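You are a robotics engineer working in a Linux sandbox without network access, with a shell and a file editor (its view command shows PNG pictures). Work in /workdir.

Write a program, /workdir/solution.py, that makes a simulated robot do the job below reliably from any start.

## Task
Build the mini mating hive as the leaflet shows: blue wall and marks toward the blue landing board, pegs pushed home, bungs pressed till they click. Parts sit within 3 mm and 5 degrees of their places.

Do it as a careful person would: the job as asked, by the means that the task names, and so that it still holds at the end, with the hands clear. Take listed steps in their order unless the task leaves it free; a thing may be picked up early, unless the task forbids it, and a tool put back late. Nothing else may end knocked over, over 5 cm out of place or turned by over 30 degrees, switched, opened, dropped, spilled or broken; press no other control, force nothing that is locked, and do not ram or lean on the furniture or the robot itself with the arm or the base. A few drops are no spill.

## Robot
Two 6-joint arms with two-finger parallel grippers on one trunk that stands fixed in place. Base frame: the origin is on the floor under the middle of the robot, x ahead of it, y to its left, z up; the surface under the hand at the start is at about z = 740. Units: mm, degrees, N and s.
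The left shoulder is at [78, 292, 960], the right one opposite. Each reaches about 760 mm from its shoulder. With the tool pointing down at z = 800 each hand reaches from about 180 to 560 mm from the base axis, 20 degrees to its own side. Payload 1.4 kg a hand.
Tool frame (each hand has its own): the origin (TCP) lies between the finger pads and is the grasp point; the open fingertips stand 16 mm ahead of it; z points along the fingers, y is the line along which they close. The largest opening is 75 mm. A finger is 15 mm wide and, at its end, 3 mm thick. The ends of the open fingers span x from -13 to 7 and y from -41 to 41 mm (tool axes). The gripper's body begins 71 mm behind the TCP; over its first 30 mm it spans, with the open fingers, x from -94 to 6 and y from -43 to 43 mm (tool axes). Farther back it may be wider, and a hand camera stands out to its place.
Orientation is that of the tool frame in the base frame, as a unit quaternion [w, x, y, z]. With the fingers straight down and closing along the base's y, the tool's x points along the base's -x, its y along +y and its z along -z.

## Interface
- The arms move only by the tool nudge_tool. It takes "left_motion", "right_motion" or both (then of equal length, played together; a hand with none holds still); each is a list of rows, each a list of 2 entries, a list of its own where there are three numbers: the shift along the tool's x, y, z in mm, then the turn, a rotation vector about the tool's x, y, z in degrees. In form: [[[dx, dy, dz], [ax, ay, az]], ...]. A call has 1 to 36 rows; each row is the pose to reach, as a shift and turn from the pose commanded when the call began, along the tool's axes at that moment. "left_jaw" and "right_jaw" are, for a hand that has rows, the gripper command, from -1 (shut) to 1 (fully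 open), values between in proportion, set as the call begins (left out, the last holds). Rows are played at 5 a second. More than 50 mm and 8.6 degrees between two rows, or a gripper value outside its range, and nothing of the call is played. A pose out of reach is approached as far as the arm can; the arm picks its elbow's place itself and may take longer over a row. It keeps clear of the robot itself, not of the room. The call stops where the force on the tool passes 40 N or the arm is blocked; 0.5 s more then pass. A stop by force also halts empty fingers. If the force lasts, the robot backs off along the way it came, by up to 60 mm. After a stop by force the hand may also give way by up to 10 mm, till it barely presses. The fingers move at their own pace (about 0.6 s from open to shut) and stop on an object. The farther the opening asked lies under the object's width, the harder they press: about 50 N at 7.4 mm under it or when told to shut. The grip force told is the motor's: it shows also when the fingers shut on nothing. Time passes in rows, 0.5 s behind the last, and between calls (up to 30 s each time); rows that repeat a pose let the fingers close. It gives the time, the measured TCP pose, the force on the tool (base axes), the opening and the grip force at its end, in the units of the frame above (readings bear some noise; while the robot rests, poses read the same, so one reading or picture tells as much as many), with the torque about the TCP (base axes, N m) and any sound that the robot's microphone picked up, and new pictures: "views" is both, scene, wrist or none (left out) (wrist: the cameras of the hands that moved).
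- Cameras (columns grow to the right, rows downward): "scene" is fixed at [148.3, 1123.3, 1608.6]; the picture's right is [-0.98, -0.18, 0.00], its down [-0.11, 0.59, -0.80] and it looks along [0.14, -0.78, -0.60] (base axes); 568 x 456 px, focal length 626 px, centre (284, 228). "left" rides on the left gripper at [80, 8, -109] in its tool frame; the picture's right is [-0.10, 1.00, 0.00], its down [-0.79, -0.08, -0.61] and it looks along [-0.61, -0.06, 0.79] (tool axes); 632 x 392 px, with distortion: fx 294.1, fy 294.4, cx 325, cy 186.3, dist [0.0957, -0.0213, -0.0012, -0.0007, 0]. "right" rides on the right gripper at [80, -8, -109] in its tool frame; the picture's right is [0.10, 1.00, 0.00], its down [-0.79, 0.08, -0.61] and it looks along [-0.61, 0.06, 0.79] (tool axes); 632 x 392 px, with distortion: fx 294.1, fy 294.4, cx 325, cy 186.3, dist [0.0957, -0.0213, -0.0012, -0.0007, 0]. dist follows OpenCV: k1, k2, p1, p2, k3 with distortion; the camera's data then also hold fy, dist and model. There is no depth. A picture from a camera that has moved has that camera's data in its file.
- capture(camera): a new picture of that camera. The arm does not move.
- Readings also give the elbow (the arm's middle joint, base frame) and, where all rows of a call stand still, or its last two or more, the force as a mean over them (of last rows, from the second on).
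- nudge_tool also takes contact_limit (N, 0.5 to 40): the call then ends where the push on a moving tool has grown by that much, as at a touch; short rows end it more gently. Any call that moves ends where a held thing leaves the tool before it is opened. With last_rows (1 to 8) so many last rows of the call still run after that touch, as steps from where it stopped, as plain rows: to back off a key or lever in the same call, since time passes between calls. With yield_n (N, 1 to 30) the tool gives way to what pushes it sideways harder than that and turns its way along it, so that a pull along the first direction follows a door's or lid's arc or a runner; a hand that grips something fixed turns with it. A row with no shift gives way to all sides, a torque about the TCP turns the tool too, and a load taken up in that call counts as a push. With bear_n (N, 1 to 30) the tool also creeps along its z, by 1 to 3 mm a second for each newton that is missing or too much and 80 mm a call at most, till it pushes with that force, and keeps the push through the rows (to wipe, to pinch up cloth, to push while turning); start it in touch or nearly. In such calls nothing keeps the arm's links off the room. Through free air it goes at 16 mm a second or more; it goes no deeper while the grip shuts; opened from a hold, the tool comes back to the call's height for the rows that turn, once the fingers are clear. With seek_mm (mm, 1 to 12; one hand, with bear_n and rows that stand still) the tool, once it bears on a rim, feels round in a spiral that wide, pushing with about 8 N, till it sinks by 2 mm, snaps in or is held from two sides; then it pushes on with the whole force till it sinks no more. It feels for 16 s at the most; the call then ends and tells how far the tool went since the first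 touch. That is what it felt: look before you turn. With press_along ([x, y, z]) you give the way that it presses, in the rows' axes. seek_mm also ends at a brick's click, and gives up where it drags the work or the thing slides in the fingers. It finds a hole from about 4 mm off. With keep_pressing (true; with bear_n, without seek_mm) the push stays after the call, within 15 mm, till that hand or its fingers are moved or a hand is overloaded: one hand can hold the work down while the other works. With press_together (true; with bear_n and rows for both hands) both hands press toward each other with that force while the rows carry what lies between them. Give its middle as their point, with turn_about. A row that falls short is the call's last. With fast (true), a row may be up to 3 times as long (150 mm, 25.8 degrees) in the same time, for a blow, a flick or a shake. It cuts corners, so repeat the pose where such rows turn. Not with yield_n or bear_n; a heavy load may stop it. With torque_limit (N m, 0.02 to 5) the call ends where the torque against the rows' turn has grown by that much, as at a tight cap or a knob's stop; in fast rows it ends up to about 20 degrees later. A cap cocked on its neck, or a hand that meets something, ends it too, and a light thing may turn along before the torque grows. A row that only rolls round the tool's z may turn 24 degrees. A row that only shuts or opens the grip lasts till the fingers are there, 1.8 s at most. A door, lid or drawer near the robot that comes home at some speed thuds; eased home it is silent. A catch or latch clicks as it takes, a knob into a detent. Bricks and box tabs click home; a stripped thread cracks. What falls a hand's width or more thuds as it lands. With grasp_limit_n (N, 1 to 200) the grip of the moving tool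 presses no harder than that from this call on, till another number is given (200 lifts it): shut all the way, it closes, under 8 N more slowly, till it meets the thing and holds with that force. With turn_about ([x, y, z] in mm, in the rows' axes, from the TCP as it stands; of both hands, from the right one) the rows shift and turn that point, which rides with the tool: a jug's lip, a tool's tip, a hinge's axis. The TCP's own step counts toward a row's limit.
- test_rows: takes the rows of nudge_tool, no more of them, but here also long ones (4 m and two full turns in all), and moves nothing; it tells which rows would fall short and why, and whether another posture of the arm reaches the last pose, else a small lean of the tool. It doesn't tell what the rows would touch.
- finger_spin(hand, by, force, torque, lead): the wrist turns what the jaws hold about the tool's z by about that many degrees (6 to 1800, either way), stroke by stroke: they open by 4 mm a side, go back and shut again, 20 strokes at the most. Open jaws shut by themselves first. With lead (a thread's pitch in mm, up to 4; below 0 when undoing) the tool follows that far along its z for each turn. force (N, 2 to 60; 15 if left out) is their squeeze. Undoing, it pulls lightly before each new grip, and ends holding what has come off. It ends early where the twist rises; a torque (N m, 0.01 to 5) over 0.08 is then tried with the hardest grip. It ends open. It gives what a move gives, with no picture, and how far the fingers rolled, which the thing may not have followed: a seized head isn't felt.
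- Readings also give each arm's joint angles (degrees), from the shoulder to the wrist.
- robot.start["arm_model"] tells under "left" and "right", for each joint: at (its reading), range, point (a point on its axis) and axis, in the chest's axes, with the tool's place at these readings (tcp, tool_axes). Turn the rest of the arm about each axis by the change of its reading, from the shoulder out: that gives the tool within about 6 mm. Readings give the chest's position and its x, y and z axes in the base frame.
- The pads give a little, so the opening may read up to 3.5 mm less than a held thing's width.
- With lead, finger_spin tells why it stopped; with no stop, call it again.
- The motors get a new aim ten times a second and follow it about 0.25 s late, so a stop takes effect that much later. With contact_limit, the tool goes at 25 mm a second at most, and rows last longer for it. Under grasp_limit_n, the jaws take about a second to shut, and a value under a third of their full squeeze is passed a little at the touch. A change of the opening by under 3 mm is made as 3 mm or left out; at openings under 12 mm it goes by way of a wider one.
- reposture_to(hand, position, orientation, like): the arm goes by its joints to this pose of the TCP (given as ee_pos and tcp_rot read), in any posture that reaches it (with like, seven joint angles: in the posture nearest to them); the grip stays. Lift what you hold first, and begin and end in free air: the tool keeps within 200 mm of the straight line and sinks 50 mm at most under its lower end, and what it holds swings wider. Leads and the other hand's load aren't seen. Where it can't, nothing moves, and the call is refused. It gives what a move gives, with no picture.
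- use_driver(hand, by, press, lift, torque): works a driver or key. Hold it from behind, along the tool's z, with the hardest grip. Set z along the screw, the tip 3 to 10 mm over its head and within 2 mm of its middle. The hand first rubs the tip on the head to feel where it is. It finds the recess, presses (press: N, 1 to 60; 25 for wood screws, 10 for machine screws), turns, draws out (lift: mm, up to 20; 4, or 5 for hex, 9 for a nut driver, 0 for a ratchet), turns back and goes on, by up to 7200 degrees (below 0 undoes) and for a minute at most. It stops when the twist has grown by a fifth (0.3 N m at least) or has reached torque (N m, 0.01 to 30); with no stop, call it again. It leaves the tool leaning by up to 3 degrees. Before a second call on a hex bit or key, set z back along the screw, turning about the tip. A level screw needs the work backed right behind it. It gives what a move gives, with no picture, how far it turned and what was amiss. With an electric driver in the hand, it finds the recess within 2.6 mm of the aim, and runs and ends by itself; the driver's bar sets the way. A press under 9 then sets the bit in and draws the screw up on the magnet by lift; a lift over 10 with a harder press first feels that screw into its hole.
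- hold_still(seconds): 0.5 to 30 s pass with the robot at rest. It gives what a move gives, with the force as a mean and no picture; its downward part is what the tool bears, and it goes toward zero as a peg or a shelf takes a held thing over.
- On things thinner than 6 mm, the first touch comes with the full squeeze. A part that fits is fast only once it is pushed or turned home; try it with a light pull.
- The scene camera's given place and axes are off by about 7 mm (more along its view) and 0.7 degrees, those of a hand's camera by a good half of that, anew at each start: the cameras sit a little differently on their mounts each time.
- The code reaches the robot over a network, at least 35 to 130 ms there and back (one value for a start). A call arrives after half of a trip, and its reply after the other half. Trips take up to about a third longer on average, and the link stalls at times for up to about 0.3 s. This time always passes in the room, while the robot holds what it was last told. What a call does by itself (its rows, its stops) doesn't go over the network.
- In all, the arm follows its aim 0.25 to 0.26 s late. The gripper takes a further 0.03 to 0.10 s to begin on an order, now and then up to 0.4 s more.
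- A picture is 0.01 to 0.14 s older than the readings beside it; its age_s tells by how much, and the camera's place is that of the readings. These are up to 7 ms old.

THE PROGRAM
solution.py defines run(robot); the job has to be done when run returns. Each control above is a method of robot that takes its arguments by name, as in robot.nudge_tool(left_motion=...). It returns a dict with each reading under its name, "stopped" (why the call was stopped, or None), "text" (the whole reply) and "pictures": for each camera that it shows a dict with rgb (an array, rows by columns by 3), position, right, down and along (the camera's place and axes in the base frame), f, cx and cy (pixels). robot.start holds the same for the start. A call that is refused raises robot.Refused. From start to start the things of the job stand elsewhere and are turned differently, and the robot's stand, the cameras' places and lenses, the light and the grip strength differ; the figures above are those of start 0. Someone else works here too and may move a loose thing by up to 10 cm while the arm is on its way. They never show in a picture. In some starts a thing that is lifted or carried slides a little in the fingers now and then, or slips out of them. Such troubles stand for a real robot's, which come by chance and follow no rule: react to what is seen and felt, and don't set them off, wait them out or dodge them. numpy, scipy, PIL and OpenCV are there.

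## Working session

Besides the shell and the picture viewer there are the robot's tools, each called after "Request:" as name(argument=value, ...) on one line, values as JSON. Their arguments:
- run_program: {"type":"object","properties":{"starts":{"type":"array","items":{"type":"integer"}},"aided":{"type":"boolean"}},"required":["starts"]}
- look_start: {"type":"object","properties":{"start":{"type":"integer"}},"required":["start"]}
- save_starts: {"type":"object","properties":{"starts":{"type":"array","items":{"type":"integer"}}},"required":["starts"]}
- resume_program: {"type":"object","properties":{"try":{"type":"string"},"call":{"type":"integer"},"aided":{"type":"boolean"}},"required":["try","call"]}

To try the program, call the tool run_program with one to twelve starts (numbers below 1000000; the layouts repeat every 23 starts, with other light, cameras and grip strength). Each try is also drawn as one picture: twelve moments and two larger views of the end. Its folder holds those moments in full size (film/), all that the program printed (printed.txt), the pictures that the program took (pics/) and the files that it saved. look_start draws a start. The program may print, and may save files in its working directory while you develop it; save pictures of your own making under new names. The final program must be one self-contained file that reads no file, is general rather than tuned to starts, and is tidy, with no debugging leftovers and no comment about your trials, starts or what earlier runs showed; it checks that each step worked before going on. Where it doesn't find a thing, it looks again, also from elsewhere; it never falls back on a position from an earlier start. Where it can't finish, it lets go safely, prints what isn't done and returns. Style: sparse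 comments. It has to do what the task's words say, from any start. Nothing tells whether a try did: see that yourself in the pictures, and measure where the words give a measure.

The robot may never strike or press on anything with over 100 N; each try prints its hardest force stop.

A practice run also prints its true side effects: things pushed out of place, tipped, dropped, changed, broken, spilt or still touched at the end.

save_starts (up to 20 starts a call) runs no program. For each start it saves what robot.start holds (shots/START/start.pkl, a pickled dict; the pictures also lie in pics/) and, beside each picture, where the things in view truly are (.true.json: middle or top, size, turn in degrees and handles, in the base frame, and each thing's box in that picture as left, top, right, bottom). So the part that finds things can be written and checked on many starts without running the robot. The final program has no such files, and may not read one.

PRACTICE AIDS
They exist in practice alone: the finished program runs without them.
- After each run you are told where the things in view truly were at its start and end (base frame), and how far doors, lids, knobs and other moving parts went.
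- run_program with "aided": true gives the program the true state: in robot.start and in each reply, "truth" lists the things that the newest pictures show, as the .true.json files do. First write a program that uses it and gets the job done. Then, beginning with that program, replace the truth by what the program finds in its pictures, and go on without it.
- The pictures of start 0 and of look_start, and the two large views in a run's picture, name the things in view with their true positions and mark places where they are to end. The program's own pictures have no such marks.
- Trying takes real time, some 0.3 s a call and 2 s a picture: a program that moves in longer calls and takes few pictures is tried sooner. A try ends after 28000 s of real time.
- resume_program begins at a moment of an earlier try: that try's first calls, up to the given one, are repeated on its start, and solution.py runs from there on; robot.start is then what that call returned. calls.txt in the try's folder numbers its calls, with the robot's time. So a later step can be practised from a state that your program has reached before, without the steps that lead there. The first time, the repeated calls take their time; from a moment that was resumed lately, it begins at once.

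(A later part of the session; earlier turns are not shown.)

```bash
cd /workdir && cat src/i_site.py src/c_parts.py
```

```text
# ---------------------------------------------------------------- the table: moving over it and looking at it

def facing(yaw=0, pitch=0, roll=0):
    """A tool orientation: straight down, then raised by pitch toward the heading yaw and rolled about its own axis."""
    return rz(yaw) @ ry(-pitch) @ DOWN @ rz(roll)


# x, y, heading and pitch of the left hand; the right hand takes the mirror images
OVERVIEW = [(380, 120, 0, 0), (460, 120, 90, 0), (260, -60, 30, 0), (370, -30, -25, 18), (260, 240, 30, 0), (260, 360, -30, 0),
            (420, 480, -60, 0), (460, 480, -90, 0), (460, 360, -60, 0), (500, 240, -120, 0)]
LOOKOUTS = np.array([pose(R=facing(yaw, pitch, roll)) @ backed(distance) for yaw in range(-150, 151, 25) for distance in (85, 130, 185, 250)
                     for pitch, roll in [(0, 0), *itertools.product((25, 50, 70), (-45, 0, 45))]])
SURE, LIKELY = .62, .45


class Site:
    def __init__(self, robot):
        self.robot, self.world = robot, World()
        self.hands = [Hand(self.world, name, robot) for name in ("left", "right")]
        self.room, self.leaflet, self.floor, self.wall_rack, self.frame_rack, self.small_rack = (Body(self.world, *entry, loose=False) for entry in (
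            ("room", room_shape(rect(-800, 2400, -2400, 2400))), ("leaflet", leaflet_shape()), ("floor", floor_shape()),
            ("wall rack", rack_shape(85, 12.5, 33.2, 5, (38, 52, 4, 10, 43))), ("frame rack", rack_shape(60, 19, 38, 4, (40, 52, 9, 15, 34))),
            ("small rack", small_rack_shape())))
        self.parts = [Body(self.world, name, shape) for name, shape, count in (
            ("blue wall", end_wall_shape(BLUE), 1), ("green wall", end_wall_shape(GREEN), 1), ("partition", partition_shape(), 1),
            ("long wall", long_wall_shape(), 2), ("frame", frame_shape(), 4), ("lid", lid_shape(), 1), ("cover", cover_shape(), 1),
            ("cup", cup_shape(), 1), ("ladder", ladder_shape(), 1), ("screen", screen_shape(), 1), ("yellow slide", slide_shape(YELLOW), 1),
            ("white slide", slide_shape(WHITE), 1), ("bung", bung_shape(), 2), ("peg", peg_shape(), 2)) for _ in range(count)]
        self.fitted, self.certainty, self.outline, self.samples = self.world.bodies[2:], {}, None, {}
        self.room.reset(np.eye(4), np.zeros(6))

    def named(self, name):
        return [part for part in self.parts if part.name == name]

    def other(self, hand):
        return self.hands[hand is self.hands[0]]

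    def obstacles(self, *without):
        return joined([placed(b.T, b.shape.blocks) for b in self.world.bodies if b.known and b not in without and b.parent not in self.hands])

    def travel(self, hand, T, opening=None, corridor=()):
        """Takes a hand to a pose. An empty other hand makes way if it blocks the path, or the corridor to be used next."""
        hand.regain_track()
        other, goal = self.other(hand), hand.angles_for(T)
        if not np.isfinite(goal).all():
            raise Trouble("a pose is out of reach")
        widest = max(hand.opening, opening or 0)
        crowded = clearance(hand.boxes(np.array([goal, *corridor]), widest), other.boxes(other.q)).min() < 20
        for make_way in (crowded, True):
            if make_way and not other.load:
                self.park(other)
            obstacles = joined([self.obstacles(), other.boxes(other.q)])
            path = find_path(hand.side, hand.q, goal, lambda q: clearance(hand.boxes(q, widest), obstacles))
            if path is not None:
                return hand.follow(path, opening)
        raise Trouble(f"no free way for the {hand.name} arm")

    def park(self, hand):
        hand.regain_track()
        other = self.other(hand)
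        obstacles = joined([self.obstacles(), other.boxes(other.q)])
        path = find_path(hand.side, hand.q, hand.angles_for(pose([230, 560 * hand.side, 1010], facing(55 * hand.side))), lambda q: clearance(hand.boxes(q), obstacles))
        if path is None:
            raise Trouble(f"the {hand.name} arm cannot make way")
        hand.follow(path)

    def photograph(self, *hands):
        reply = self.robot.nudge_tool(views="wrist", **{hand.name + "_motion": [[[0, 0, 0], [0, 0, 0]]] for hand in hands})
        hands[0].take_in(reply)
        return [View(reply["pictures"][hand.name], hand, [h.posture for h in self.hands]) for hand in hands]

    def study(self, views):
        """Refines all that is known. Gives for each body the share of its edges that was found, None if it did not show."""
        found, shown = collections.Counter(), collections.Counter()
        for view in views:
            self.world.recall(view)
            for body, (share, count) in self.world.observe(view.arm, view, self.fitted).items():
                found[body] += share * count
                shown[body] += count
        self.world.recall()
        say("   see", "".join(v.arm.name[0] for v in views), " ".join(f"{short(b)}:{found[b] / shown[b] * 100:.0f}/{shown[b]}" for b in shown if shown[b] >= 8))  #dev
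        return {body: found[body] / shown[body] if shown[body] >= 12 else None for body in self.fitted}

    def look(self, *hands):
        return self.study(self.photograph(*hands))

    def lookout(self, hands, scenery, seen_from, avoid=()):
        """The hand and its pose that show most of the first of these (shape, pose) from a new side, keeping off some boxes."""
        centre, best = apply(scenery[0][1], scenery[0][0].centre), (0, None, None)
        obstacles, Ts = joined([self.obstacles(), *avoid]), pose(centre) @ LOOKOUTS
        for hand in hands:
            q, eyes, view = hand.angles_for(Ts), Ts @ hand.mount(), self.samples[hand]
            toward = eyes[:, :3, 3] - centre
            distance = norm(toward, axis=1)
            novelty = cdist(toward / distance[:, None], [unit(point - centre) for point in seen_from] + [-UP]).min(1).clip(0, 1)
            merit = np.nan_to_num(novelty / (2 + strain(q)) / (900 + norm((q - hand.q) * MM_PER_DEGREE, axis=1)))
            usable = np.flatnonzero(merit)
            usable = usable[clearance(hand.boxes(q[usable]), obstacles) > 25]
            for k in usable[np.argsort(-(merit / distance * rng.uniform(.6, 1, len(merit)))[usable])[:12]]:
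                eye = inv(eyes[k])
                items = [(shape, eye @ T) for shape, T in scenery + [(hand.shape, Ts[k])] if shape is scenery[0][0] or view.may_show(shape, eye @ T)]
                best = max(best, (merit[k] * len(view.edges(items, [0], eye[:3, 2], 6.)[0]), hand, Ts[k]), key=lambda entry: entry[0])
        return best[1:]

    def scenery(self, *without):
        return [(b.shape, b.T) for b in self.world.bodies if b.known and b not in without]

    def look_round(self, part, count):
        """Pictures from several sides of where a part was last known to be."""
        views, places = [], []
        for _ in range(count):
            holders = [hand for hand in self.hands if hand.load]
            hand, T = self.lookout([h for h in self.hands if not h.load], [(part.shape, part.T)] + self.scenery(part) + [(h.shape, h.T) for h in holders],
                                   places + [h.camera()[:3, 3] for h in holders], [h.boxes(h.q) for h in holders])
            if hand:
                self.travel(hand, T)
                views += self.photograph(hand)
                places.append(hand.camera()[:3, 3])
        return views

    def look_over(self):
        """Pictures of the whole table."""
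        views = []
        for hand in [h for h in self.hands if not h.load]:
            self.park(self.other(hand))
            for x, y, yaw, pitch in OVERVIEW:
                T = pose([x, y * hand.side, 965], facing(yaw * hand.side, pitch))
                q = hand.angles_for(T[None])
                if np.isfinite(q).all() and clearance(hand.boxes(q), self.obstacles())[0] > 15:
                    self.travel(hand, T)
                    views += self.photograph(hand)
        return views

    def calibrate(self, view):
        """Ties a hand's camera to the floor of the hive, if the view shows it."""
        world, floor, before = self.world, self.floor, self.world.snapshot()
        found = Finder(world, [view], [floor]).search([(floor.shape, np.eye(4))], np.array([150, -300, 755.]), (800, 500, 755),
                                                      ON_TABLE @ pose(R=rz(-90)), 8., turn=60)
        for _, T in distinct(found, floor.shape, 3):
            if not floor.known:
                floor.reset(T, LYING * [99, 99, 0, 0, 0, 30])
            world.constrain(adjoint(inv(floor.T)) @ (floor.jacobian() - view.arm.jacobian(True)), untwist(inv(floor.T) @ T), [7, 7, 40, 9, 9, 3])
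            if world.observe(view.arm, view, [floor]).get(floor, [0])[0] > .7:
                return True
            world.restore(before)
        return False

    def search(self, body, views, around=None, usual=None, **hints):
        """Looks for a body in these views, all over the table or around a point."""
        low = np.r_[np.maximum(self.outline.min(0) - 30, (100, -650)), TABLE_Z + 1]
        high = np.r_[np.minimum(self.outline.max(0), (860, 720)), TABLE_Z + (105 if body.shape.radius < 70 and not self.floor_built() else 175)]
        if around is not None:
            low[:2], high[:2] = around[:2] - 115 - body.shape.radius, around[:2] + 115 + body.shape.radius
        self.certainty[body] = locate(self.world, body, views, low, high, usual, **hints)
        self.world.recall()
        say("  search", body.name, round(self.certainty[body], 2), around is not None, body.T[:3, 3].round(), rotvec(body.T[:3, :3]).round())  #dev
        return self.certainty[body] > LIKELY

    def floor_built(self):
        return any(part.parent is self.floor for part in self.parts)

    def survey(self):
        for hand in self.hands:
            self.samples[hand] = View(self.robot.start["pictures"][hand.name])
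            self.world.find_fingers(hand, self.samples[hand])
        self.take_stock(self.look_over())

    def take_stock(self, views):
        world = self.world
        for hand in self.hands:
            middle = self.floor.T[:3, 3] if self.floor.known else [440, 80, TABLE_Z]
            if not any(self.calibrate(view) for view in best_views(world, middle, views) if view.arm is hand):
                raise Trouble("the floor of the hive was not found")
        self.study(best_views(world, self.floor.T[:3, 3], views)[:8])
        self.outline = Finder(world, views).table_outline()
        self.room.shape = room_shape(self.outline)
        self.search(self.wall_rack, views, None, ON_TABLE, contents=[(wall, pose([0, 33.2 * k, 10])) for k, wall in enumerate(self.parts[:5])])
        self.search(self.frame_rack, views, None, ON_TABLE, contents=[(frame, pose([0, 38 * k, 10])) for k, frame in enumerate(self.named("frame"))])
        for part in self.named("lid") + self.named("cover"):
            self.search(part, views, None, ON_TABLE)
        self.study(views)
        found = Finder(world, views).search([(self.leaflet.shape, np.eye(4))], np.array([self.floor.T[0, 3] + 60, -650, 725]), np.array([1000, 720, 830]),
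                                            ON_TABLE @ pose(R=rz(-90) @ rx(-33)), 8., turn=25)
        world.restore(max(trials(world, [(self.leaflet, np.eye(4))], distinct(found, self.leaflet.shape, 4), views, LYING * 3), key=lambda result: result[0])[2])
        for body in self.parts[11:14] + [self.small_rack]:
            self.search(body, views, None, ON_TABLE)
        for slide, y in zip(self.parts[14:16], (-20, 26)):
            self.search(slide, views, likely=[self.small_rack.T @ pose([0, y, 10], rz(a)) for a in HALF_TURN])
        for part in self.parts[16:]:
            self.search(part, views)
        for part in self.parts[9:]:
            if self.certainty[part] < .55:
                self.search(part, views, None, None if part.shape.radius < 55 else ON_TABLE, likely=[part.T])
        self.study(views)

    def find(self, part):
        """Looks for a part again: close to where it was, then all over the table."""
        say(" find", part.name)  #dev
        last = part.T
        part.reset(last, LOOSE * 3)
        usual = pose([0, 0, last[2, 3]], last[:3, :3])
        views = self.look_round(part, 4)
        part.known = False
        self.study(views)
        if self.search(part, views, apply(last, part.shape.centre), usual, likely=[last]):
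            return
        part.known = False
        more = self.look_over()
        self.study(more)
        if not self.search(part, views + more, None, usual):
            part.known = False
            raise Trouble(f"the {part.name} was not found")
PLY, BURNT, RACK, PINE = (228, 200, 170), (45, 30, 22), (185, 130, 85), (235, 220, 175)
BLUE, GREEN, ORANGE, YELLOW, WHITE = (60, 120, 200), (50, 125, 60), (190, 100, 25), (230, 200, 55), (215, 213, 210)
RED, BRICK, STEEL, GLASS, BLACK, WAX = (205, 50, 48), (195, 90, 60), (100, 100, 102), (112, 110, 102), (38, 38, 40), (180, 140, 35)
PRINT, GREY = (205, 200, 195), (90, 90, 91)
NOTCHES = (-75, -41, -7, 27)
COLLARS = ((-58, 0), (74, 30))


def floor_shape():
    slots = [rect(x0, x1, y - 2.8, y + 2.8) for x0, x1 in ((-78.4, -41.6), (8.6, 31.4)) for y in (60, -60)]
    outline, shape = rect(-125, 125, -85, 85), Shape()
    shape.prism("z", 10, 15, outline, PLY, BURNT, slots + [rect(-74.8, 26.8, -35.8, 35.8), rect(58.25, 98.75, -41.75, 41.75)])
    shape.prism("z", 0, 10, outline, PLY, BURNT, slots + [rect(-66, 18, -27, 27)])
    for x0, x1, top in ((-125, -74.8, 15), (-74.8, -66, 10), (18, 26.8, 10), (26.8, 58, 15), (58, 99, 10), (99, 125, 15)):
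        shape.block(x0, x1, -42, 42, 0, top)
    for s in (1, -1):
        shape.block(-125, 125, s * 35.8, s * 85, 0, 15).block(-66, 18, s * 27, s * 35.8, 0, 10)
    return shape.box(-150, -125, -45, 45, 0, 15, BLUE, BURNT).done()


def cut(x, half, z0, z1, flare, depth):
    """Outline of a slot from its mouth at z0 to z1, from low x to high x."""
    neck = z0 + np.sign(z1 - z0) * depth
    return [(x - half - flare, z0), (x - half, neck), (x - half, z1), (x + half, z1), (x + half, neck), (x + half + flare, z0)]


def long_wall_shape():
    notches = [p for x in NOTCHES for p in cut(x, 6.45, 114, 106.5, 1.8, 3.5)]
    slots = [cut(x, 2.8, 114, 63.6, 2.4, 4) for x in (-102.5, 54.5, 102.5)]
    tabs = [p for x, w in ((20, 11), (-60, 18)) for p in ((x + w, 14), (x + w, 4), (x + w - 3, 0), (x - w + 3, 0), (x - w, 4), (x - w, 14))]
    outline = [(-118, 14), (-118, 114), *slots[0], *notches, *slots[1], *slots[2], (118, 114), (118, 14), *tabs]
    shape = Shape().prism("y", -2.5, 2.5, outline, PLY, BURNT).block(-118, 118, -2.5, 2.5, 14, 106.5)
    for x0, x1 in ((-118, -81.5), (33.5, 118)):
        shape.block(x0, x1, -2.5, 2.5, 106.5, 114)
    for x in NOTCHES[:3]:
        shape.block(x + 6.5, x + 27.5, -2.5, 2.5, 106.5, 114).grip("x")
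    shape.block(-78, -42, -2.5, 2.5, 0, 14).grip("x").block(9, 31, -2.5, 2.5, 0, 14).grip("x")
    return shape.grip("y", -118, 118, -2.5, 2.5, 14, 110).done()


def cross_wall_outline(middle):
    return [(-75.5, 100), (-75.5, 0), *cut(-60, 2.8, 0, 50, 1.5, 5), *middle, *cut(60, 2.8, 0, 50, 1.5, 5), (75.5, 0), (75.5, 100)]


def end_wall_shape(colour):
    outline = cross_wall_outline([(-11.8, 0), (-11.8, 16.2), (11.8, 16.2), (11.8, 0)]) + mirrored([(14, 100), (14, 119), (11, 123)])
    shape = Shape().prism("y", -2.5, 2.5, outline, colour, BURNT, [rect(-5.7, 5.7, 107.4, 114.6)])
    for s in (1, -1):
        guide = [(s * x, y) for x, y in ((23.3, -2.5), (29, -2.5), (29, -9.5), (16, -9.5), (16, -7.8), (23.3, -7.8))]
        shape.prism("z", 0, 50, guide, PLY)
    shape.block(-75.5, 75.5, -2.5, 2.5, 0, 100).grip("y").block(-14, 14, -2.5, 2.5, 100, 123).grip("xy")
    return shape.block(-29, 29, -9.5, -2.5, 0, 50).done()


def partition_shape():
    gaps = [rect(s * 4, s * 44, z - 2.5, z + 2.5) for s in (1, -1) for z in (63.4, 73.6, 83.8)]
    return Shape().prism("y", -2.5, 2.5, cross_wall_outline([]), ORANGE, BURNT, gaps).block(-75.5, 75.5, -2.5, 2.5, 0, 100).grip("y").done(HALF_TURN)


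def screen_shape():
    gaps = [rect(x - 1.35, x + 1.35, s * 8, s * 26) for x in range(-39, 40, 6) for s in (1, -1)]
    shape = Shape().prism("z", 0, 3.4, rect(-50, 50, -35, 35), STEEL, holes=gaps).block(-50, 50, -35, 35, 0, 3.4).grip("z")
    return shape.box(-25, 25, -3.8, 3.8, 3.4, 20, STEEL).grip("y").done(HALF_TURN)


def cup_shape():
    shape = Shape().prism("z", 0, 97, rect(-40.5, 40.5, -19, 19), WHITE, holes=[rect(-38.4, 38.4, -16.9, 16.9)], top=rect(-41, 41, -19.5, 19.5))
    for s in (1, -1):
        shape.block(s * 38.4, s * 41, -19.5, 19.5, 0, 97).grip("x").block(-41, 41, s * 16.9, s * 19.5, 0, 97).grip("y")
    return shape.block(-41, 41, -19.5, 19.5, 0, 2.6).grip("y", -41, 41, -19.5, 19.5, 0, 97).done(HALF_TURN)


def ladder_shape():
    shape = Shape().box(-36.5, 36.5, -15.5, 15.5, 0, 3, BLACK).grip("y")
    return shape.box(-33.2, 33.2, -2, 2, 3, 99, BLACK).grip("y").done(HALF_TURN)


def frame_shape():
    shape = Shape().box(-56.5, 56.5, -9, 9, 64, 76, PINE).grip("yz").box(-45, 45, -8, 8, 0, 5, PINE).box(-45, 45, -.8, .8, 5, 64, WAX)
    for s in (1, -1):
        shape.box(s * 56.5, s * 65.5, -6, 6, 70, 76, PINE).box(s * 45, s * 51, -8, 8, 0, 64, PINE).grip("xy")
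    return shape.done(HALF_TURN)


def slide_shape(colour):
    vents = [rect(-11, 11, z - 1.5, z + 1.5) for z in (6.5, 12.5)] if colour == YELLOW else []
    shape = Shape().prism("y", -1.5, 1.5, mirrored([(17.5, 0), (20, 3), (20, 96)]), colour, holes=vents).block(-20, 20, -1.5, 1.5, 0, 96).grip("xy")
    return shape.box(-7, 7, -18.3, -1.5, 73, 96, colour).grip("x").done()


def top_plate(length, width, thickness, face, edge, holes):
    slots = [rect(x - 3.2, x + 3.2, -14.7, 14.7) for x in (-102.5, 102.5)]
    shape = Shape().prism("z", 0, thickness, rect(-length, length, -width, width), face, edge, slots + holes)
    return shape.block(-length, length, -width, width, 0, thickness).mark("z", thickness, 1, ring(-92, -45, 15, 6), BLUE)


def cover_shape():
    shape = top_plate(113, 67.5, 3, GLASS, GLASS, [])
    for x, y in COLLARS:
        shape.prism("z", 3, 23, ring(x, y, 14.1), WHITE, GLASS, [ring(x, y, 10.4)]).block(x - 14, x + 14, y - 14, y + 14, 3, 23).grip("xy")
    return shape.done()


def lid_shape():
    return top_plate(125, 75, 5, PLY, BURNT, [ring(x, y, 15.6) for x, y in COLLARS]).box(-21.6, 27.6, -7.5, 7.5, 5, 27, BRICK).grip("xy").done()


def peg_shape():
    shape = Shape().prism("z", 0, 5.5, [(0, -5), (15, -5), (23.5, -3.1), (23.5, 3.1), (15, 5), (0, 5)], BRICK).block(0, 23.5, -5, 5, 0, 5.5).grip("yz")
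    return shape.box(-15.5, 0, -10, 10, 0, 20, BRICK).grip("xyz").done()


def bung_shape():
    shape = Shape().prism("z", 0, 14.2, ring(0, 0, 16.5), RED).prism("z", -12, 0, ring(0, 0, 8.3), RED, top=ring(0, 0, 9.8))
    return shape.block(-16.5, 16.5, -16.5, 16.5, 0, 14.2).grip("x").block(-9, 9, -9, 9, -12, 0).grip("x").done(range(0, 360, 18))


def small_rack_shape():
    shape = Shape().box(-24, 140, -44, 44, 0, 10, RACK).block(40, 76, -44, 44, 10, 25)
    for y, s in itertools.product((26, -20), (1, -1)):
        shape.box(-17, 17, y + s * 3.8, y + s * 9, 10, 50, RACK)
    return shape.prism("z", 10, 25, rect(40, 76, -44, 44), RACK, holes=[rect(47.5, 68.5, y - 10.5, y + 10.5) for y in (23, -23)]).done()


def rack_shape(length, rim, pitch, count, post):
    shape, (x0, x1, y0, y1, top) = Shape().box(-length, length, -rim, (count - 1) * pitch + rim, 0, 10, RACK), post
    for k, sx, sy in itertools.product(range(count), (1, -1), (1, -1)):
        shape.box(sx * x0, sx * x1, k * pitch + sy * y0, k * pitch + sy * y1, 10, top, RACK)
    return shape.done()


def leaflet_shape():
    return Shape().prism("y", 0, 3, rect(-210, 210, 0, 297), PRINT).block(-210, 210, 0, 60, 0, 297).done()


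def room_shape(table):
    """What surrounds a table with this outline, and the robot's own plate and shoulders."""
    shape = Shape().prism("z", TABLE_Z - 3, TABLE_Z - 2, rect(-900, 2500, -2500, 2500), GREY, holes=[table])
    shape.box(-160, 163, -440, 440, 790, 857, GREY).block(10, 110, 250, 350, 857, 1000).block(10, 110, -350, -250, 857, 1000)
    return shape.block(0, 1200, -1200, 1200, TABLE_Z - 200, TABLE_Z).done()
```

```bash
cd /workdir && cat src/e_world.py src/z_log.py src/t9.py src/t12.py mk.sh
```

```text
# ---------------------------------------------------------------- what is known: a Kalman filter over arms and parts

class Body:
    """A part. Its pose is kept relative to a parent: the room (None), a hand or another part."""

    def __init__(self, world, name, shape, loose=True):
        self.world, self.name, self.shape, self.loose, self.slot = world, name, shape, loose, world.allot(6)
        self.parent, self.local, self.known = None, np.eye(4), False
        world.bodies.append(self)

    @property
    def T(self):
        return self.local if self.parent is None else self.parent.T @ self.local

    def jacobian(self):
        J = np.zeros((6, len(self.world.P))) if self.parent is None else self.parent.jacobian()
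        J[:, self.slot] += adjoint(self.T)
        return J

    def loosen(self, spread, frame=None):
        """Adds uncertainty along the axes of a frame; by default the room's, at the body's origin."""
        A = adjoint(inv(self.T) @ (pose(self.T[:3, 3]) if frame is None else frame))
        self.world.P[self.slot, self.slot] += A @ np.diag(np.square(spread)) @ A.T

    def attach(self, parent):
        T, J, P = self.T, self.jacobian(), self.world.P
        F = np.eye(len(P))
        F[self.slot] = adjoint(inv(T)) @ (J if parent is None else J - parent.jacobian())
        self.world.P = F @ P @ F.T
        self.parent, self.local = parent, T if parent is None else inv(parent.T) @ T

    def reset(self, T, spread, parent=None, frame=None):
        self.parent, self.local = parent, T if parent is None else inv(parent.T) @ T
        self.world.P[self.slot] = self.world.P[:, self.slot] = 0
        self.known = True
        self.loosen(spread, frame)


class ArmModel:
    """Where a hand and its camera truly are, given the motor readings."""
    OFFSET, BASE, PLAY, MOUNT, DRIFT = (slice(k, k + 6) for k in range(0, 30, 6))
    DRIFT_SPREAD = np.array([.07, .06, .06, .1, .1, .12])
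    PLAY_SCALE = np.array([.2, 3, 3, .4, .6, .8])

    def __init__(self, world, name):
        self.world, self.name, self.side = world, name, 1 if name == "left" else -1
        self.slot, self.origin = world.allot(30), pose([60, 300 * self.side, 960])
        self.errors = np.r_[np.zeros(6), 0, 0, -2, 0, -.6, 0, -.19, -.19, -.07, -.09, -.15, -.13, np.zeros(12)]
        spread = np.r_[.8, .9, 1.2, 3.5, 2, 2.5, 5, 5, 4, .5, .5, .2, [.05] * 6, 2.5, 2.5, 4.5, .3, .3, .3, self.DRIFT_SPREAD]
        usual, mix = np.array([15., 20, 85, 75, 90, 15]), np.eye(30)
        mix[6:9, :6] = -(adjoint(pose(-forward(self.side, usual)[:3, 3])) @ joint_twists(self.side, usual))[:3]
        world.P[self.slot, self.slot] = mix @ np.diag(spread ** 2) @ mix.T
        self.q, self.command, self.play, self.opening, self.cached = None, None, np.zeros(6), 75., None

    def read(self, reply):
        q = np.delete(reply[self.name + "_joint angles"], 2)
        T = pose(reply[self.name + "_ee_pos"], quaternion_matrix(reply[self.name + "_tcp_rot"]))
        J = adjoint(inv(T)) @ joint_twists(self.side, q)
        weight = 1 / np.square([.12, .12, .12, .06, .06, .06])
        q = q + np.linalg.solve(J.T * weight @ J + np.eye(6) / .04 ** 2, J.T @ (weight * untwist(inv(forward(self.side, q)) @ T)))
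        if self.command is None:
            self.command = self.q = q
        least, most = (np.tanh((self.command - q + stray) / self.PLAY_SCALE) for stray in (-.2, .2))
        self.assume(q, np.clip((self.link - q) / self.errors[self.PLAY], least, most), reply[self.name + "_gripper_width"])

    @property
    def link(self):
        """The readings less the play in the gears."""
        return self.q + self.errors[self.PLAY] * self.play

    def assume(self, q, play, opening):
        moved = np.maximum(abs(q + self.errors[self.PLAY] * play - self.link) - .04, 0)
        kept = np.exp(-moved / 30 - .05 * min(moved.max(), 2))
        drift = np.arange(len(self.world.P))[self.slot][self.DRIFT]
        self.errors[self.DRIFT] *= kept
        self.world.P[drift] *= kept[:, None]
        self.world.P[:, drift] *= kept
        self.world.P[drift, drift] += (1 - kept ** 2) * self.DRIFT_SPREAD ** 2
        self.q, self.play, self.opening, self.cached = q, play, opening, None

    def true_angles(self, q, play):
        e, pitch, roll = self.errors, (q[..., 1:4].sum(-1) - 180) * RAD, (q[..., 4] - 90) * RAD
        q = q + e[self.OFFSET] + e[self.PLAY] * play + e[self.DRIFT]
        q[..., 3] -= np.sin(pitch) * (.35 + .25 * np.cos(roll))
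        q[..., 4] -= np.sin(roll) * np.cos(pitch) * .28
        return q

    def base(self):
        return self.origin @ twist(self.errors[self.BASE]) @ inv(self.origin)

    def tool_at(self, q, play=0):
        return self.base() @ forward(self.side, self.true_angles(q, play))

    def angles_for(self, T, play=0):
        """Motor angles that truly bring the tool to T."""
        goal = inverse(self.side, inv(self.base()) @ T)
        q = goal - self.errors[self.OFFSET]
        return q + goal - self.true_angles(q, play)

    @property
    def T(self):
        if self.cached is None:
            self.cached = self.tool_at(self.q, self.play)
        return self.cached

    def mount(self):
        return camera_mount(self.side) @ twist(self.errors[self.MOUNT])

    def camera(self):
        return self.T @ self.mount()

    def jacobian(self, of_camera=False):
        J, own = np.zeros((6, len(self.world.P))), np.zeros((6, 30))
        own[:, self.OFFSET] = own[:, self.DRIFT] = adjoint(self.base()) @ joint_twists(self.side, self.true_angles(self.q, self.play))
        own[:, self.PLAY] = own[:, self.OFFSET] * self.play
        own[:, self.BASE] = adjoint(self.origin)
        if of_camera:
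            own[:, self.MOUNT] = adjoint(self.camera())
        J[:, self.slot] = own
        return J

    @property
    def shape(self):
        return gripper_shape(self.side, self.opening)


class World:
    SLACK = np.square([.1, .1, .1, .05, .05, .05])

    def __init__(self):
        self.P, self.bodies, self.arms = np.zeros((0, 0)), [], []

    def allot(self, size):
        self.P = np.pad(self.P, (0, size))
        return slice(len(self.P) - size, len(self.P))

    def state(self):
        return [a.errors.copy() for a in self.arms], [b.local for b in self.bodies]

    def set_state(self, state, change):
        for arm, errors in zip(self.arms, state[0]):
            arm.errors, arm.cached = errors + change[arm.slot], None
        for body, local in zip(self.bodies, state[1]):
            body.local = local @ twist(change[body.slot])

    def snapshot(self):
        return self.state(), self.P.copy(), [(b.parent, b.known) for b in self.bodies]

    def restore(self, snapshot):
        self.P = snapshot[1].copy()
        self.set_state(snapshot[0], np.zeros(len(self.P)))
        for body, standing in zip(self.bodies, snapshot[2]):
            body.parent, body.known = standing

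    def constrain(self, A, values, spread):
        """Takes in that A @ (change of state) should be these values."""
        PA = self.P @ A.T
        gain = PA @ np.linalg.inv(A @ PA + np.diag(np.square(spread)))
        self.set_state(self.state(), gain @ values)
        self.P = self.P - gain @ PA.T

    def recall(self, view=None):
        """Puts the arms as they were in a view, or as they are now."""
        for k, arm in enumerate(self.arms):
            arm.assume(*(view.postures[k] if view else arm.posture))

    def in_view(self, arm, view):
        eye = inv(arm.camera())
        return [t for t in self.arms + [b for b in self.bodies if b.known] if view.may_show(t.shape, eye @ t.T)]

    def observe(self, arm, view, wanted=None, least=.45):
        """Fits the filter to the edges in a picture. Returns (share of edges found, their number) for each thing."""
        things, start = self.in_view(arm, view), self.state()
        shapes = [thing.shape for thing in things]
        wanted = [t for t in things if (t in self.bodies if wanted is None else t in wanted)]
        result, used = {}, list(wanted)
        while used:
            scores, change, shrink = self.fit_edges(arm, view, things, shapes, used, start)
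            result.update(scores)
            wrong = [t for t in used if scores[t][0] < least and scores[t][1] >= 8]
            if not wrong:
                self.P = self.P - shrink
                self.P = (self.P + self.P.T) / 2
                break
            used = [t for t in used if t not in wrong]
            self.set_state(start, 0 * change)
        return result

    def fit_edges(self, arm, view, things, shapes, used, start):
        n, change, slack = 6 * len(used), np.zeros(len(self.P)), np.zeros(6 * len(used))
        belief, limit = None, 30.
        while True:
            eye, J = inv(arm.camera()), arm.jacobian(of_camera=True)
            A = np.vstack([adjoint(inv(t.T)) @ (t.jacobian() - J) for t in used])
            prior = A @ self.P @ A.T + np.diag(np.tile(self.SLACK, len(used)))
            belief = prior if belief is None else belief
            items = [(shape, eye @ t.T) for shape, t in zip(shapes, things)]
            order, matches, widest = [things.index(t) for t in used], [], 0
            for k, e in enumerate(view.edges(items, order, eye[:3, 2], 6. if limit > 8 else 4.)):
                part = slice(6 * k, 6 * k + 6)
                if len(e) >= 8:
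                    j = view.jacobian(e, items[order[k]][1])
                    spread = np.clip(1.5 * np.sqrt(((j @ belief[part, part]) * j).sum(1)), 1.2, limit / 2)
                    widest = max(widest, np.median(spread))
                    matches.append((used[k], part, j, spread, view.scan(e, np.ceil(2 * np.percentile(spread, 80)))))
            here = A @ change
            y, scores = here + slack, {t: (0., 0) for t in used}
            for narrowing in (1., .7, .5, .35):
                H, b = np.zeros((n, n)), np.zeros(n)
                for thing, part, j, spread, scan in matches:
                    expected = j @ (y - here)[part]
                    place, strength = nearest_steps(scan, expected, np.maximum(spread * narrowing, 1))
                    scale = np.maximum(spread * narrowing * .6, .45)
                    weight = strength / (scale ** 2 + (place - expected) ** 2) / 4
                    H[part, part], b[part] = j.T * weight @ j, j.T @ (weight * (place + j @ here[part]))
                    scores[thing] = (np.mean((abs(place - expected) < .9) & (strength > 0)), len(j))
                solver = np.linalg.inv(np.eye(n) + H @ prior)
                y = prior @ solver @ b
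            change = self.P @ A.T @ solver @ b
            slack = y - A @ change
            self.set_state(start, change)
            if widest < 1.6 and np.abs(y - here).max() < 1.5 or limit < 2.5:
                return scores, change, self.P @ A.T @ solver @ H @ A @ self.P
            belief, limit = 9 * prior @ solver + .1 * belief, min(limit, 2 * widest + 2) * .6

    def find_fingers(self, arm, view):
        """Corrects the camera's place on the hand from the outline of the fingers."""
        T, grid = inv(arm.mount()), np.arange(-13.5, 14, 1.5)
        e = view.edges([(arm.shape, T)], [0], -T[:3, 2], 6.)[0]
        dark = cv2.GaussianBlur(((view.rgb.max(2) < 80) & (np.ptp(view.rgb, axis=2) < 20)).astype(np.float32), (0, 0), 2)
        shifts = np.array(list(itertools.product(grid, repeat=3)))
        uv, outward = view.pixels(apply(T, e.points) + shifts[:, None]), 3 * e.normal * np.where(e.inside[:, :1], 1, -1)
        best = shifts[(sample(dark, uv - outward) - sample(dark, uv + outward)).mean(1).argmax()]
        A = np.eye(len(self.P))[arm.slot][arm.MOUNT][:3]
        self.constrain(A, -best, [1.2, 1.2, 1.5])
        return self.observe(arm, view, [arm])[arm][0]


import pickle, time, os, traceback
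DEV = dict(n=0, t=0., file=None, cpu=time.process_time())


def say(*a):
    if DEV["file"] is None:
        DEV["file"] = open(DEV.get("path", "dev.txt"), "w")
    print(f"{DEV['n']:4d} {DEV['t']:5.0f}", *a, file=DEV["file"], flush=True)


def short(b):
    return "".join(w[:3] for w in b.name.split()[:1]) + (b.name[-4] if "rack" in b.name else "") + str(b.world.bodies.index(b) - 6 if b.name in ("long wall", "frame", "peg", "bung") else "")


class Logged:
    def __init__(self, robot, first=0):
        self.robot, self.file, self.start = robot, open("log.pk", "wb"), robot.start
        DEV["n"] = first
        self.note("start", {}, robot.start)

    def note(self, name, kw, o):
        o = dict(o)
        o["pictures"] = {k: {a: b for a, b in p.items() if a != "rgb"} for k, p in o.get("pictures", {}).items()}
        o.update(n=DEV["n"], call=name, kw=kw)
        DEV["t"] = o.get("t", DEV["t"])
        if o.get("stopped") or any("sound" in k for k in o):
            say("   !!", o.get("stopped"), {k: v for k, v in o.items() if "sound" in k})
        pickle.dump(o, self.file)
        self.file.flush()

    def __getattr__(self, name):
        f = getattr(self.robot, name)
        if name == "Refused":
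            return f

        def call(*a, **kw):
            o = f(*a, **kw)
            DEV["n"] += 1
            self.note(name, kw, o)
            return o
        return call


def state_of(B):
    things = B.hands + B.world.bodies
    ix = lambda x: None if x is None else things.index(x)
    return dict(P=B.world.P, n=DEV["n"], outline=B.outline, certainty={ix(k): v for k, v in B.certainty.items()}, unfilled=len(B.unfilled),
                seated={ix(k): [s is v for s in SEATS].index(True) for k, v in B.seated.items()}, samples=[B.samples.get(h) for h in B.hands],
                bodies=[(ix(b.parent), b.local, b.known) for b in B.world.bodies],
                hands=[{**{k: v for k, v in h.__dict__.items() if k not in ("world", "robot", "load", "reply", "cached")}, "load": ix(h.load)} for h in B.hands])


def checkpoint(B):
    pickle.dump({**state_of(B), "samples": [v and v.__dict__ for v in state_of(B)["samples"]]}, open(f"cp{DEV['n']}.pk", "wb"))
    say("CHECKPOINT", len(SEATS) - len(B.unfilled), "cpu", round(time.process_time() - DEV["cpu"]))


def load_state(B, s):
    things = B.hands + B.world.bodies
    at = lambda k: None if k is None else things[k]
    B.world.P, B.outline = s["P"], s["outline"]
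    B.room.shape = room_shape(B.outline)
    B.certainty = {at(k): v for k, v in s["certainty"].items()}
    B.unfilled, B.seated = list(SEATS[len(SEATS) - s["unfilled"]:]), {at(k): SEATS[v] for k, v in s["seated"].items()}
    for b, (p, T, known) in zip(B.world.bodies, s["bodies"]):
        b.parent, b.local, b.known = at(p), T, known
    for h, d, v in zip(B.hands, s["hands"], s["samples"]):
        h.__dict__.update({**d, "load": at(d["load"]), "cached": None})
        B.samples[h] = View.__new__(View)
        B.samples[h].__dict__.update(v)
    DEV["n"] = s["n"]


def resume(B):
    import glob
    q = np.r_[B.hands[0].q, B.hands[1].q]
    best = min(((abs(np.r_[s["hands"][0]["q"], s["hands"][1]["q"]] - q).max(), -int(f.split("/")[-2][:3]), f) for f in glob.glob("/workdir/runs/0[12][0-9]*/cp*.pk") + glob.glob("/workdir/runs/0[3-9]*/cp*.pk") + glob.glob("/workdir/runs/1*/cp*.pk")
                if int(f.split("/")[-2][:3]) >= 19 for s in [pickle.load(open(f, "rb"))]))
    load_state(B, pickle.load(open(best[2], "rb")))
    say("resumed", best)

RESUME, LAST = None, 6
def run(robot):
    state = RESUME and pickle.load(open(RESUME, "rb"))
    B = Builder(Logged(robot))
    try:
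        if state:
            load_state(B, state)
        else:
            B.survey(); checkpoint(B)
        if len(B.unfilled) == len(SEATS):
            B.clear_site(); checkpoint(B)
        while B.unfilled and len(SEATS) - len(B.unfilled) < LAST:
            B.fill(B.unfilled[0]); checkpoint(B)
    except Exception as e:
        say(traceback.format_exc()); print(repr(e))
    print("seated", len(B.seated), "cpu", round(time.process_time()))

def trial_put(self, hand, base, seat, stop=0.):
    part, way, corners = hand.load, seat.way, hand.load.shape.vertices
    axes = np.array([np.cross([0, 1, 0], way), [0, 1, 0], way]); depths = apply(seat.pose, corners) @ way; gate = seat.gates[0]
    front = corners[depths < depths.min() + (4.5 if part.name != "screen" else 1)]; foot = (front.min(0) + front.max(0)) / 2 * [1, 1, 0]
    def goal(height=0., aside=(0, 0), lean=np.zeros(3)):
        P = pose(apply(seat.pose, foot))
        return base.T @ pose(np.r_[aside, height] @ axes) @ P @ pose(R=rot(lean)) @ inv(P) @ seat.pose
    tool = lambda *w: goal(*w) @ inv(part.local)
    def where():
        return np.r_[(apply(part.T, foot) - apply(goal(), foot)) @ base.T[:3, :3], rotvec(base.T[:3, :3].T @ part.T[:3, :3] @ seat.pose[:3, :3].T)].round(1)
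    out = way_out(part.shape, goal(), base.T[:3, :3] @ way, self.obstacles(part)); hover = pose(out) @ goal()
    self.travel(hand, hover @ inv(part.local)); part.loosen(SLIP * 2, hand.T); base.loosen(LYING * 2)
    eyes = self.post_watcher(hand, part, np.array([goal(gate + 3), hover, goal(gate / 2), goal(stop)]))
    self.check_load(hand, *eyes); say("TR q", hand.link.round())
    snug = np.array([1, 1] if part.name == "screen" else [0, 1]); R = np.random.default_rng(3)
    for k in range(12):
        mode = ("lean", "flat", "seek")[k % 3]; err = R.normal(size=2) * .6; t0 = DEV["t"]
        point = apply(part.local, foot); ss = [np.r_[snug * sg, 0] for sg in ((1, 1), (1, -1), (-1, 1), (-1, -1))]
        s = max(ss, key=lambda s: hand.motion(hand.link, point)[0, 2] @ hand.swing(point, base.T[:3, :3] @ s))
        aside = err - (1.5 * s[:2] if mode != "seek" else 0); lean = np.cross(UP, s / np.array([1.4, 1, 1])) * (2.5 if mode == "lean" else 0)
        hand.glide(tool(gate + STANDOFF + 2, aside, lean), free=k == 0); base.loosen(LYING); self.check_load(hand, *eyes); f0 = base.T[:3, 3]
        step = hand.aim(apply(part.local, front), apply(goal(gate, aside, lean), front), axes @ base.T[:3, :3].T, np.r_[np.maximum(seat.slack, .9), 2], hand.angles_for(tool(gate, aside, lean)))
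        say("TR", k, mode, "err", err.round(1), "s", s[:2], "at", where())
        hand.drive(hand.link + np.outer([.4, .8, 1], step * 1.2)); say("TR    landed", where())
        if mode == "seek":
            hand.nudge([np.zeros(6)] * 2, bear_n=8, seek_mm=4, press_along=(hand.T[:3, :3].T @ -UP).tolist())
            say("TR    sought", where(), hand.reply["text"][:hand.reply["text"].index("t: ")][:300], hand.reply["stopped"], round(DEV["t"] - t0))
            up = hand.T[:3, :3].T @ UP
            hand.nudge([np.r_[up * d, 0, 0, 0] for d in (8, 16, 24, 32, 40, 46)]); hand.lose_track(); hand.regain_track()
        else:
            push = np.eye(6)[1] * hand.give(hand.link, point, -2 * UP)[1]
            for amount in (7, 10):
                hand.lean_on(push, hand.swing(point, base.T[:3, :3] @ unit(s)), np.linspace(0, amount, 7)); say("TR    swept", where())
                if where()[2] < gate - 1.5: break
            if where()[2] < gate - 1:
                hand.glide(tool(max(gate - 9, -2)), free=False); say("TR    lowered", where(), round(DEV["t"] - t0))
            hand.glide(pose(UP * (gate + 8 - where()[2])) @ hand.T, free=False)
        base.loosen(LYING * 2); self.check_load(hand, *eyes); say("TR    floor moved", (base.T[:3, 3] - f0).round(1))
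    Builder.put0(self, hand, base, seat, stop)
Builder.put0, Builder.put = Builder.put, trial_put
def run(robot):
    B = Builder(Logged(robot))
    try:
        resume(B); B.fill(B.unfilled[0]); checkpoint(B)
    except Exception as e:
        say(traceback.format_exc()); print(repr(e))
#!/bin/bash
cd /workdir; cat src/a_geom.py src/b_shape.py src/c_parts.py src/d_view.py src/e_world.py src/f_find.py src/g_space.py src/h_hand.py $(ls src/[i-m]_*.py 2>/dev/null) src/z_log.py src/$1.py > solution.py; python3 -m py_compile solution.py
```

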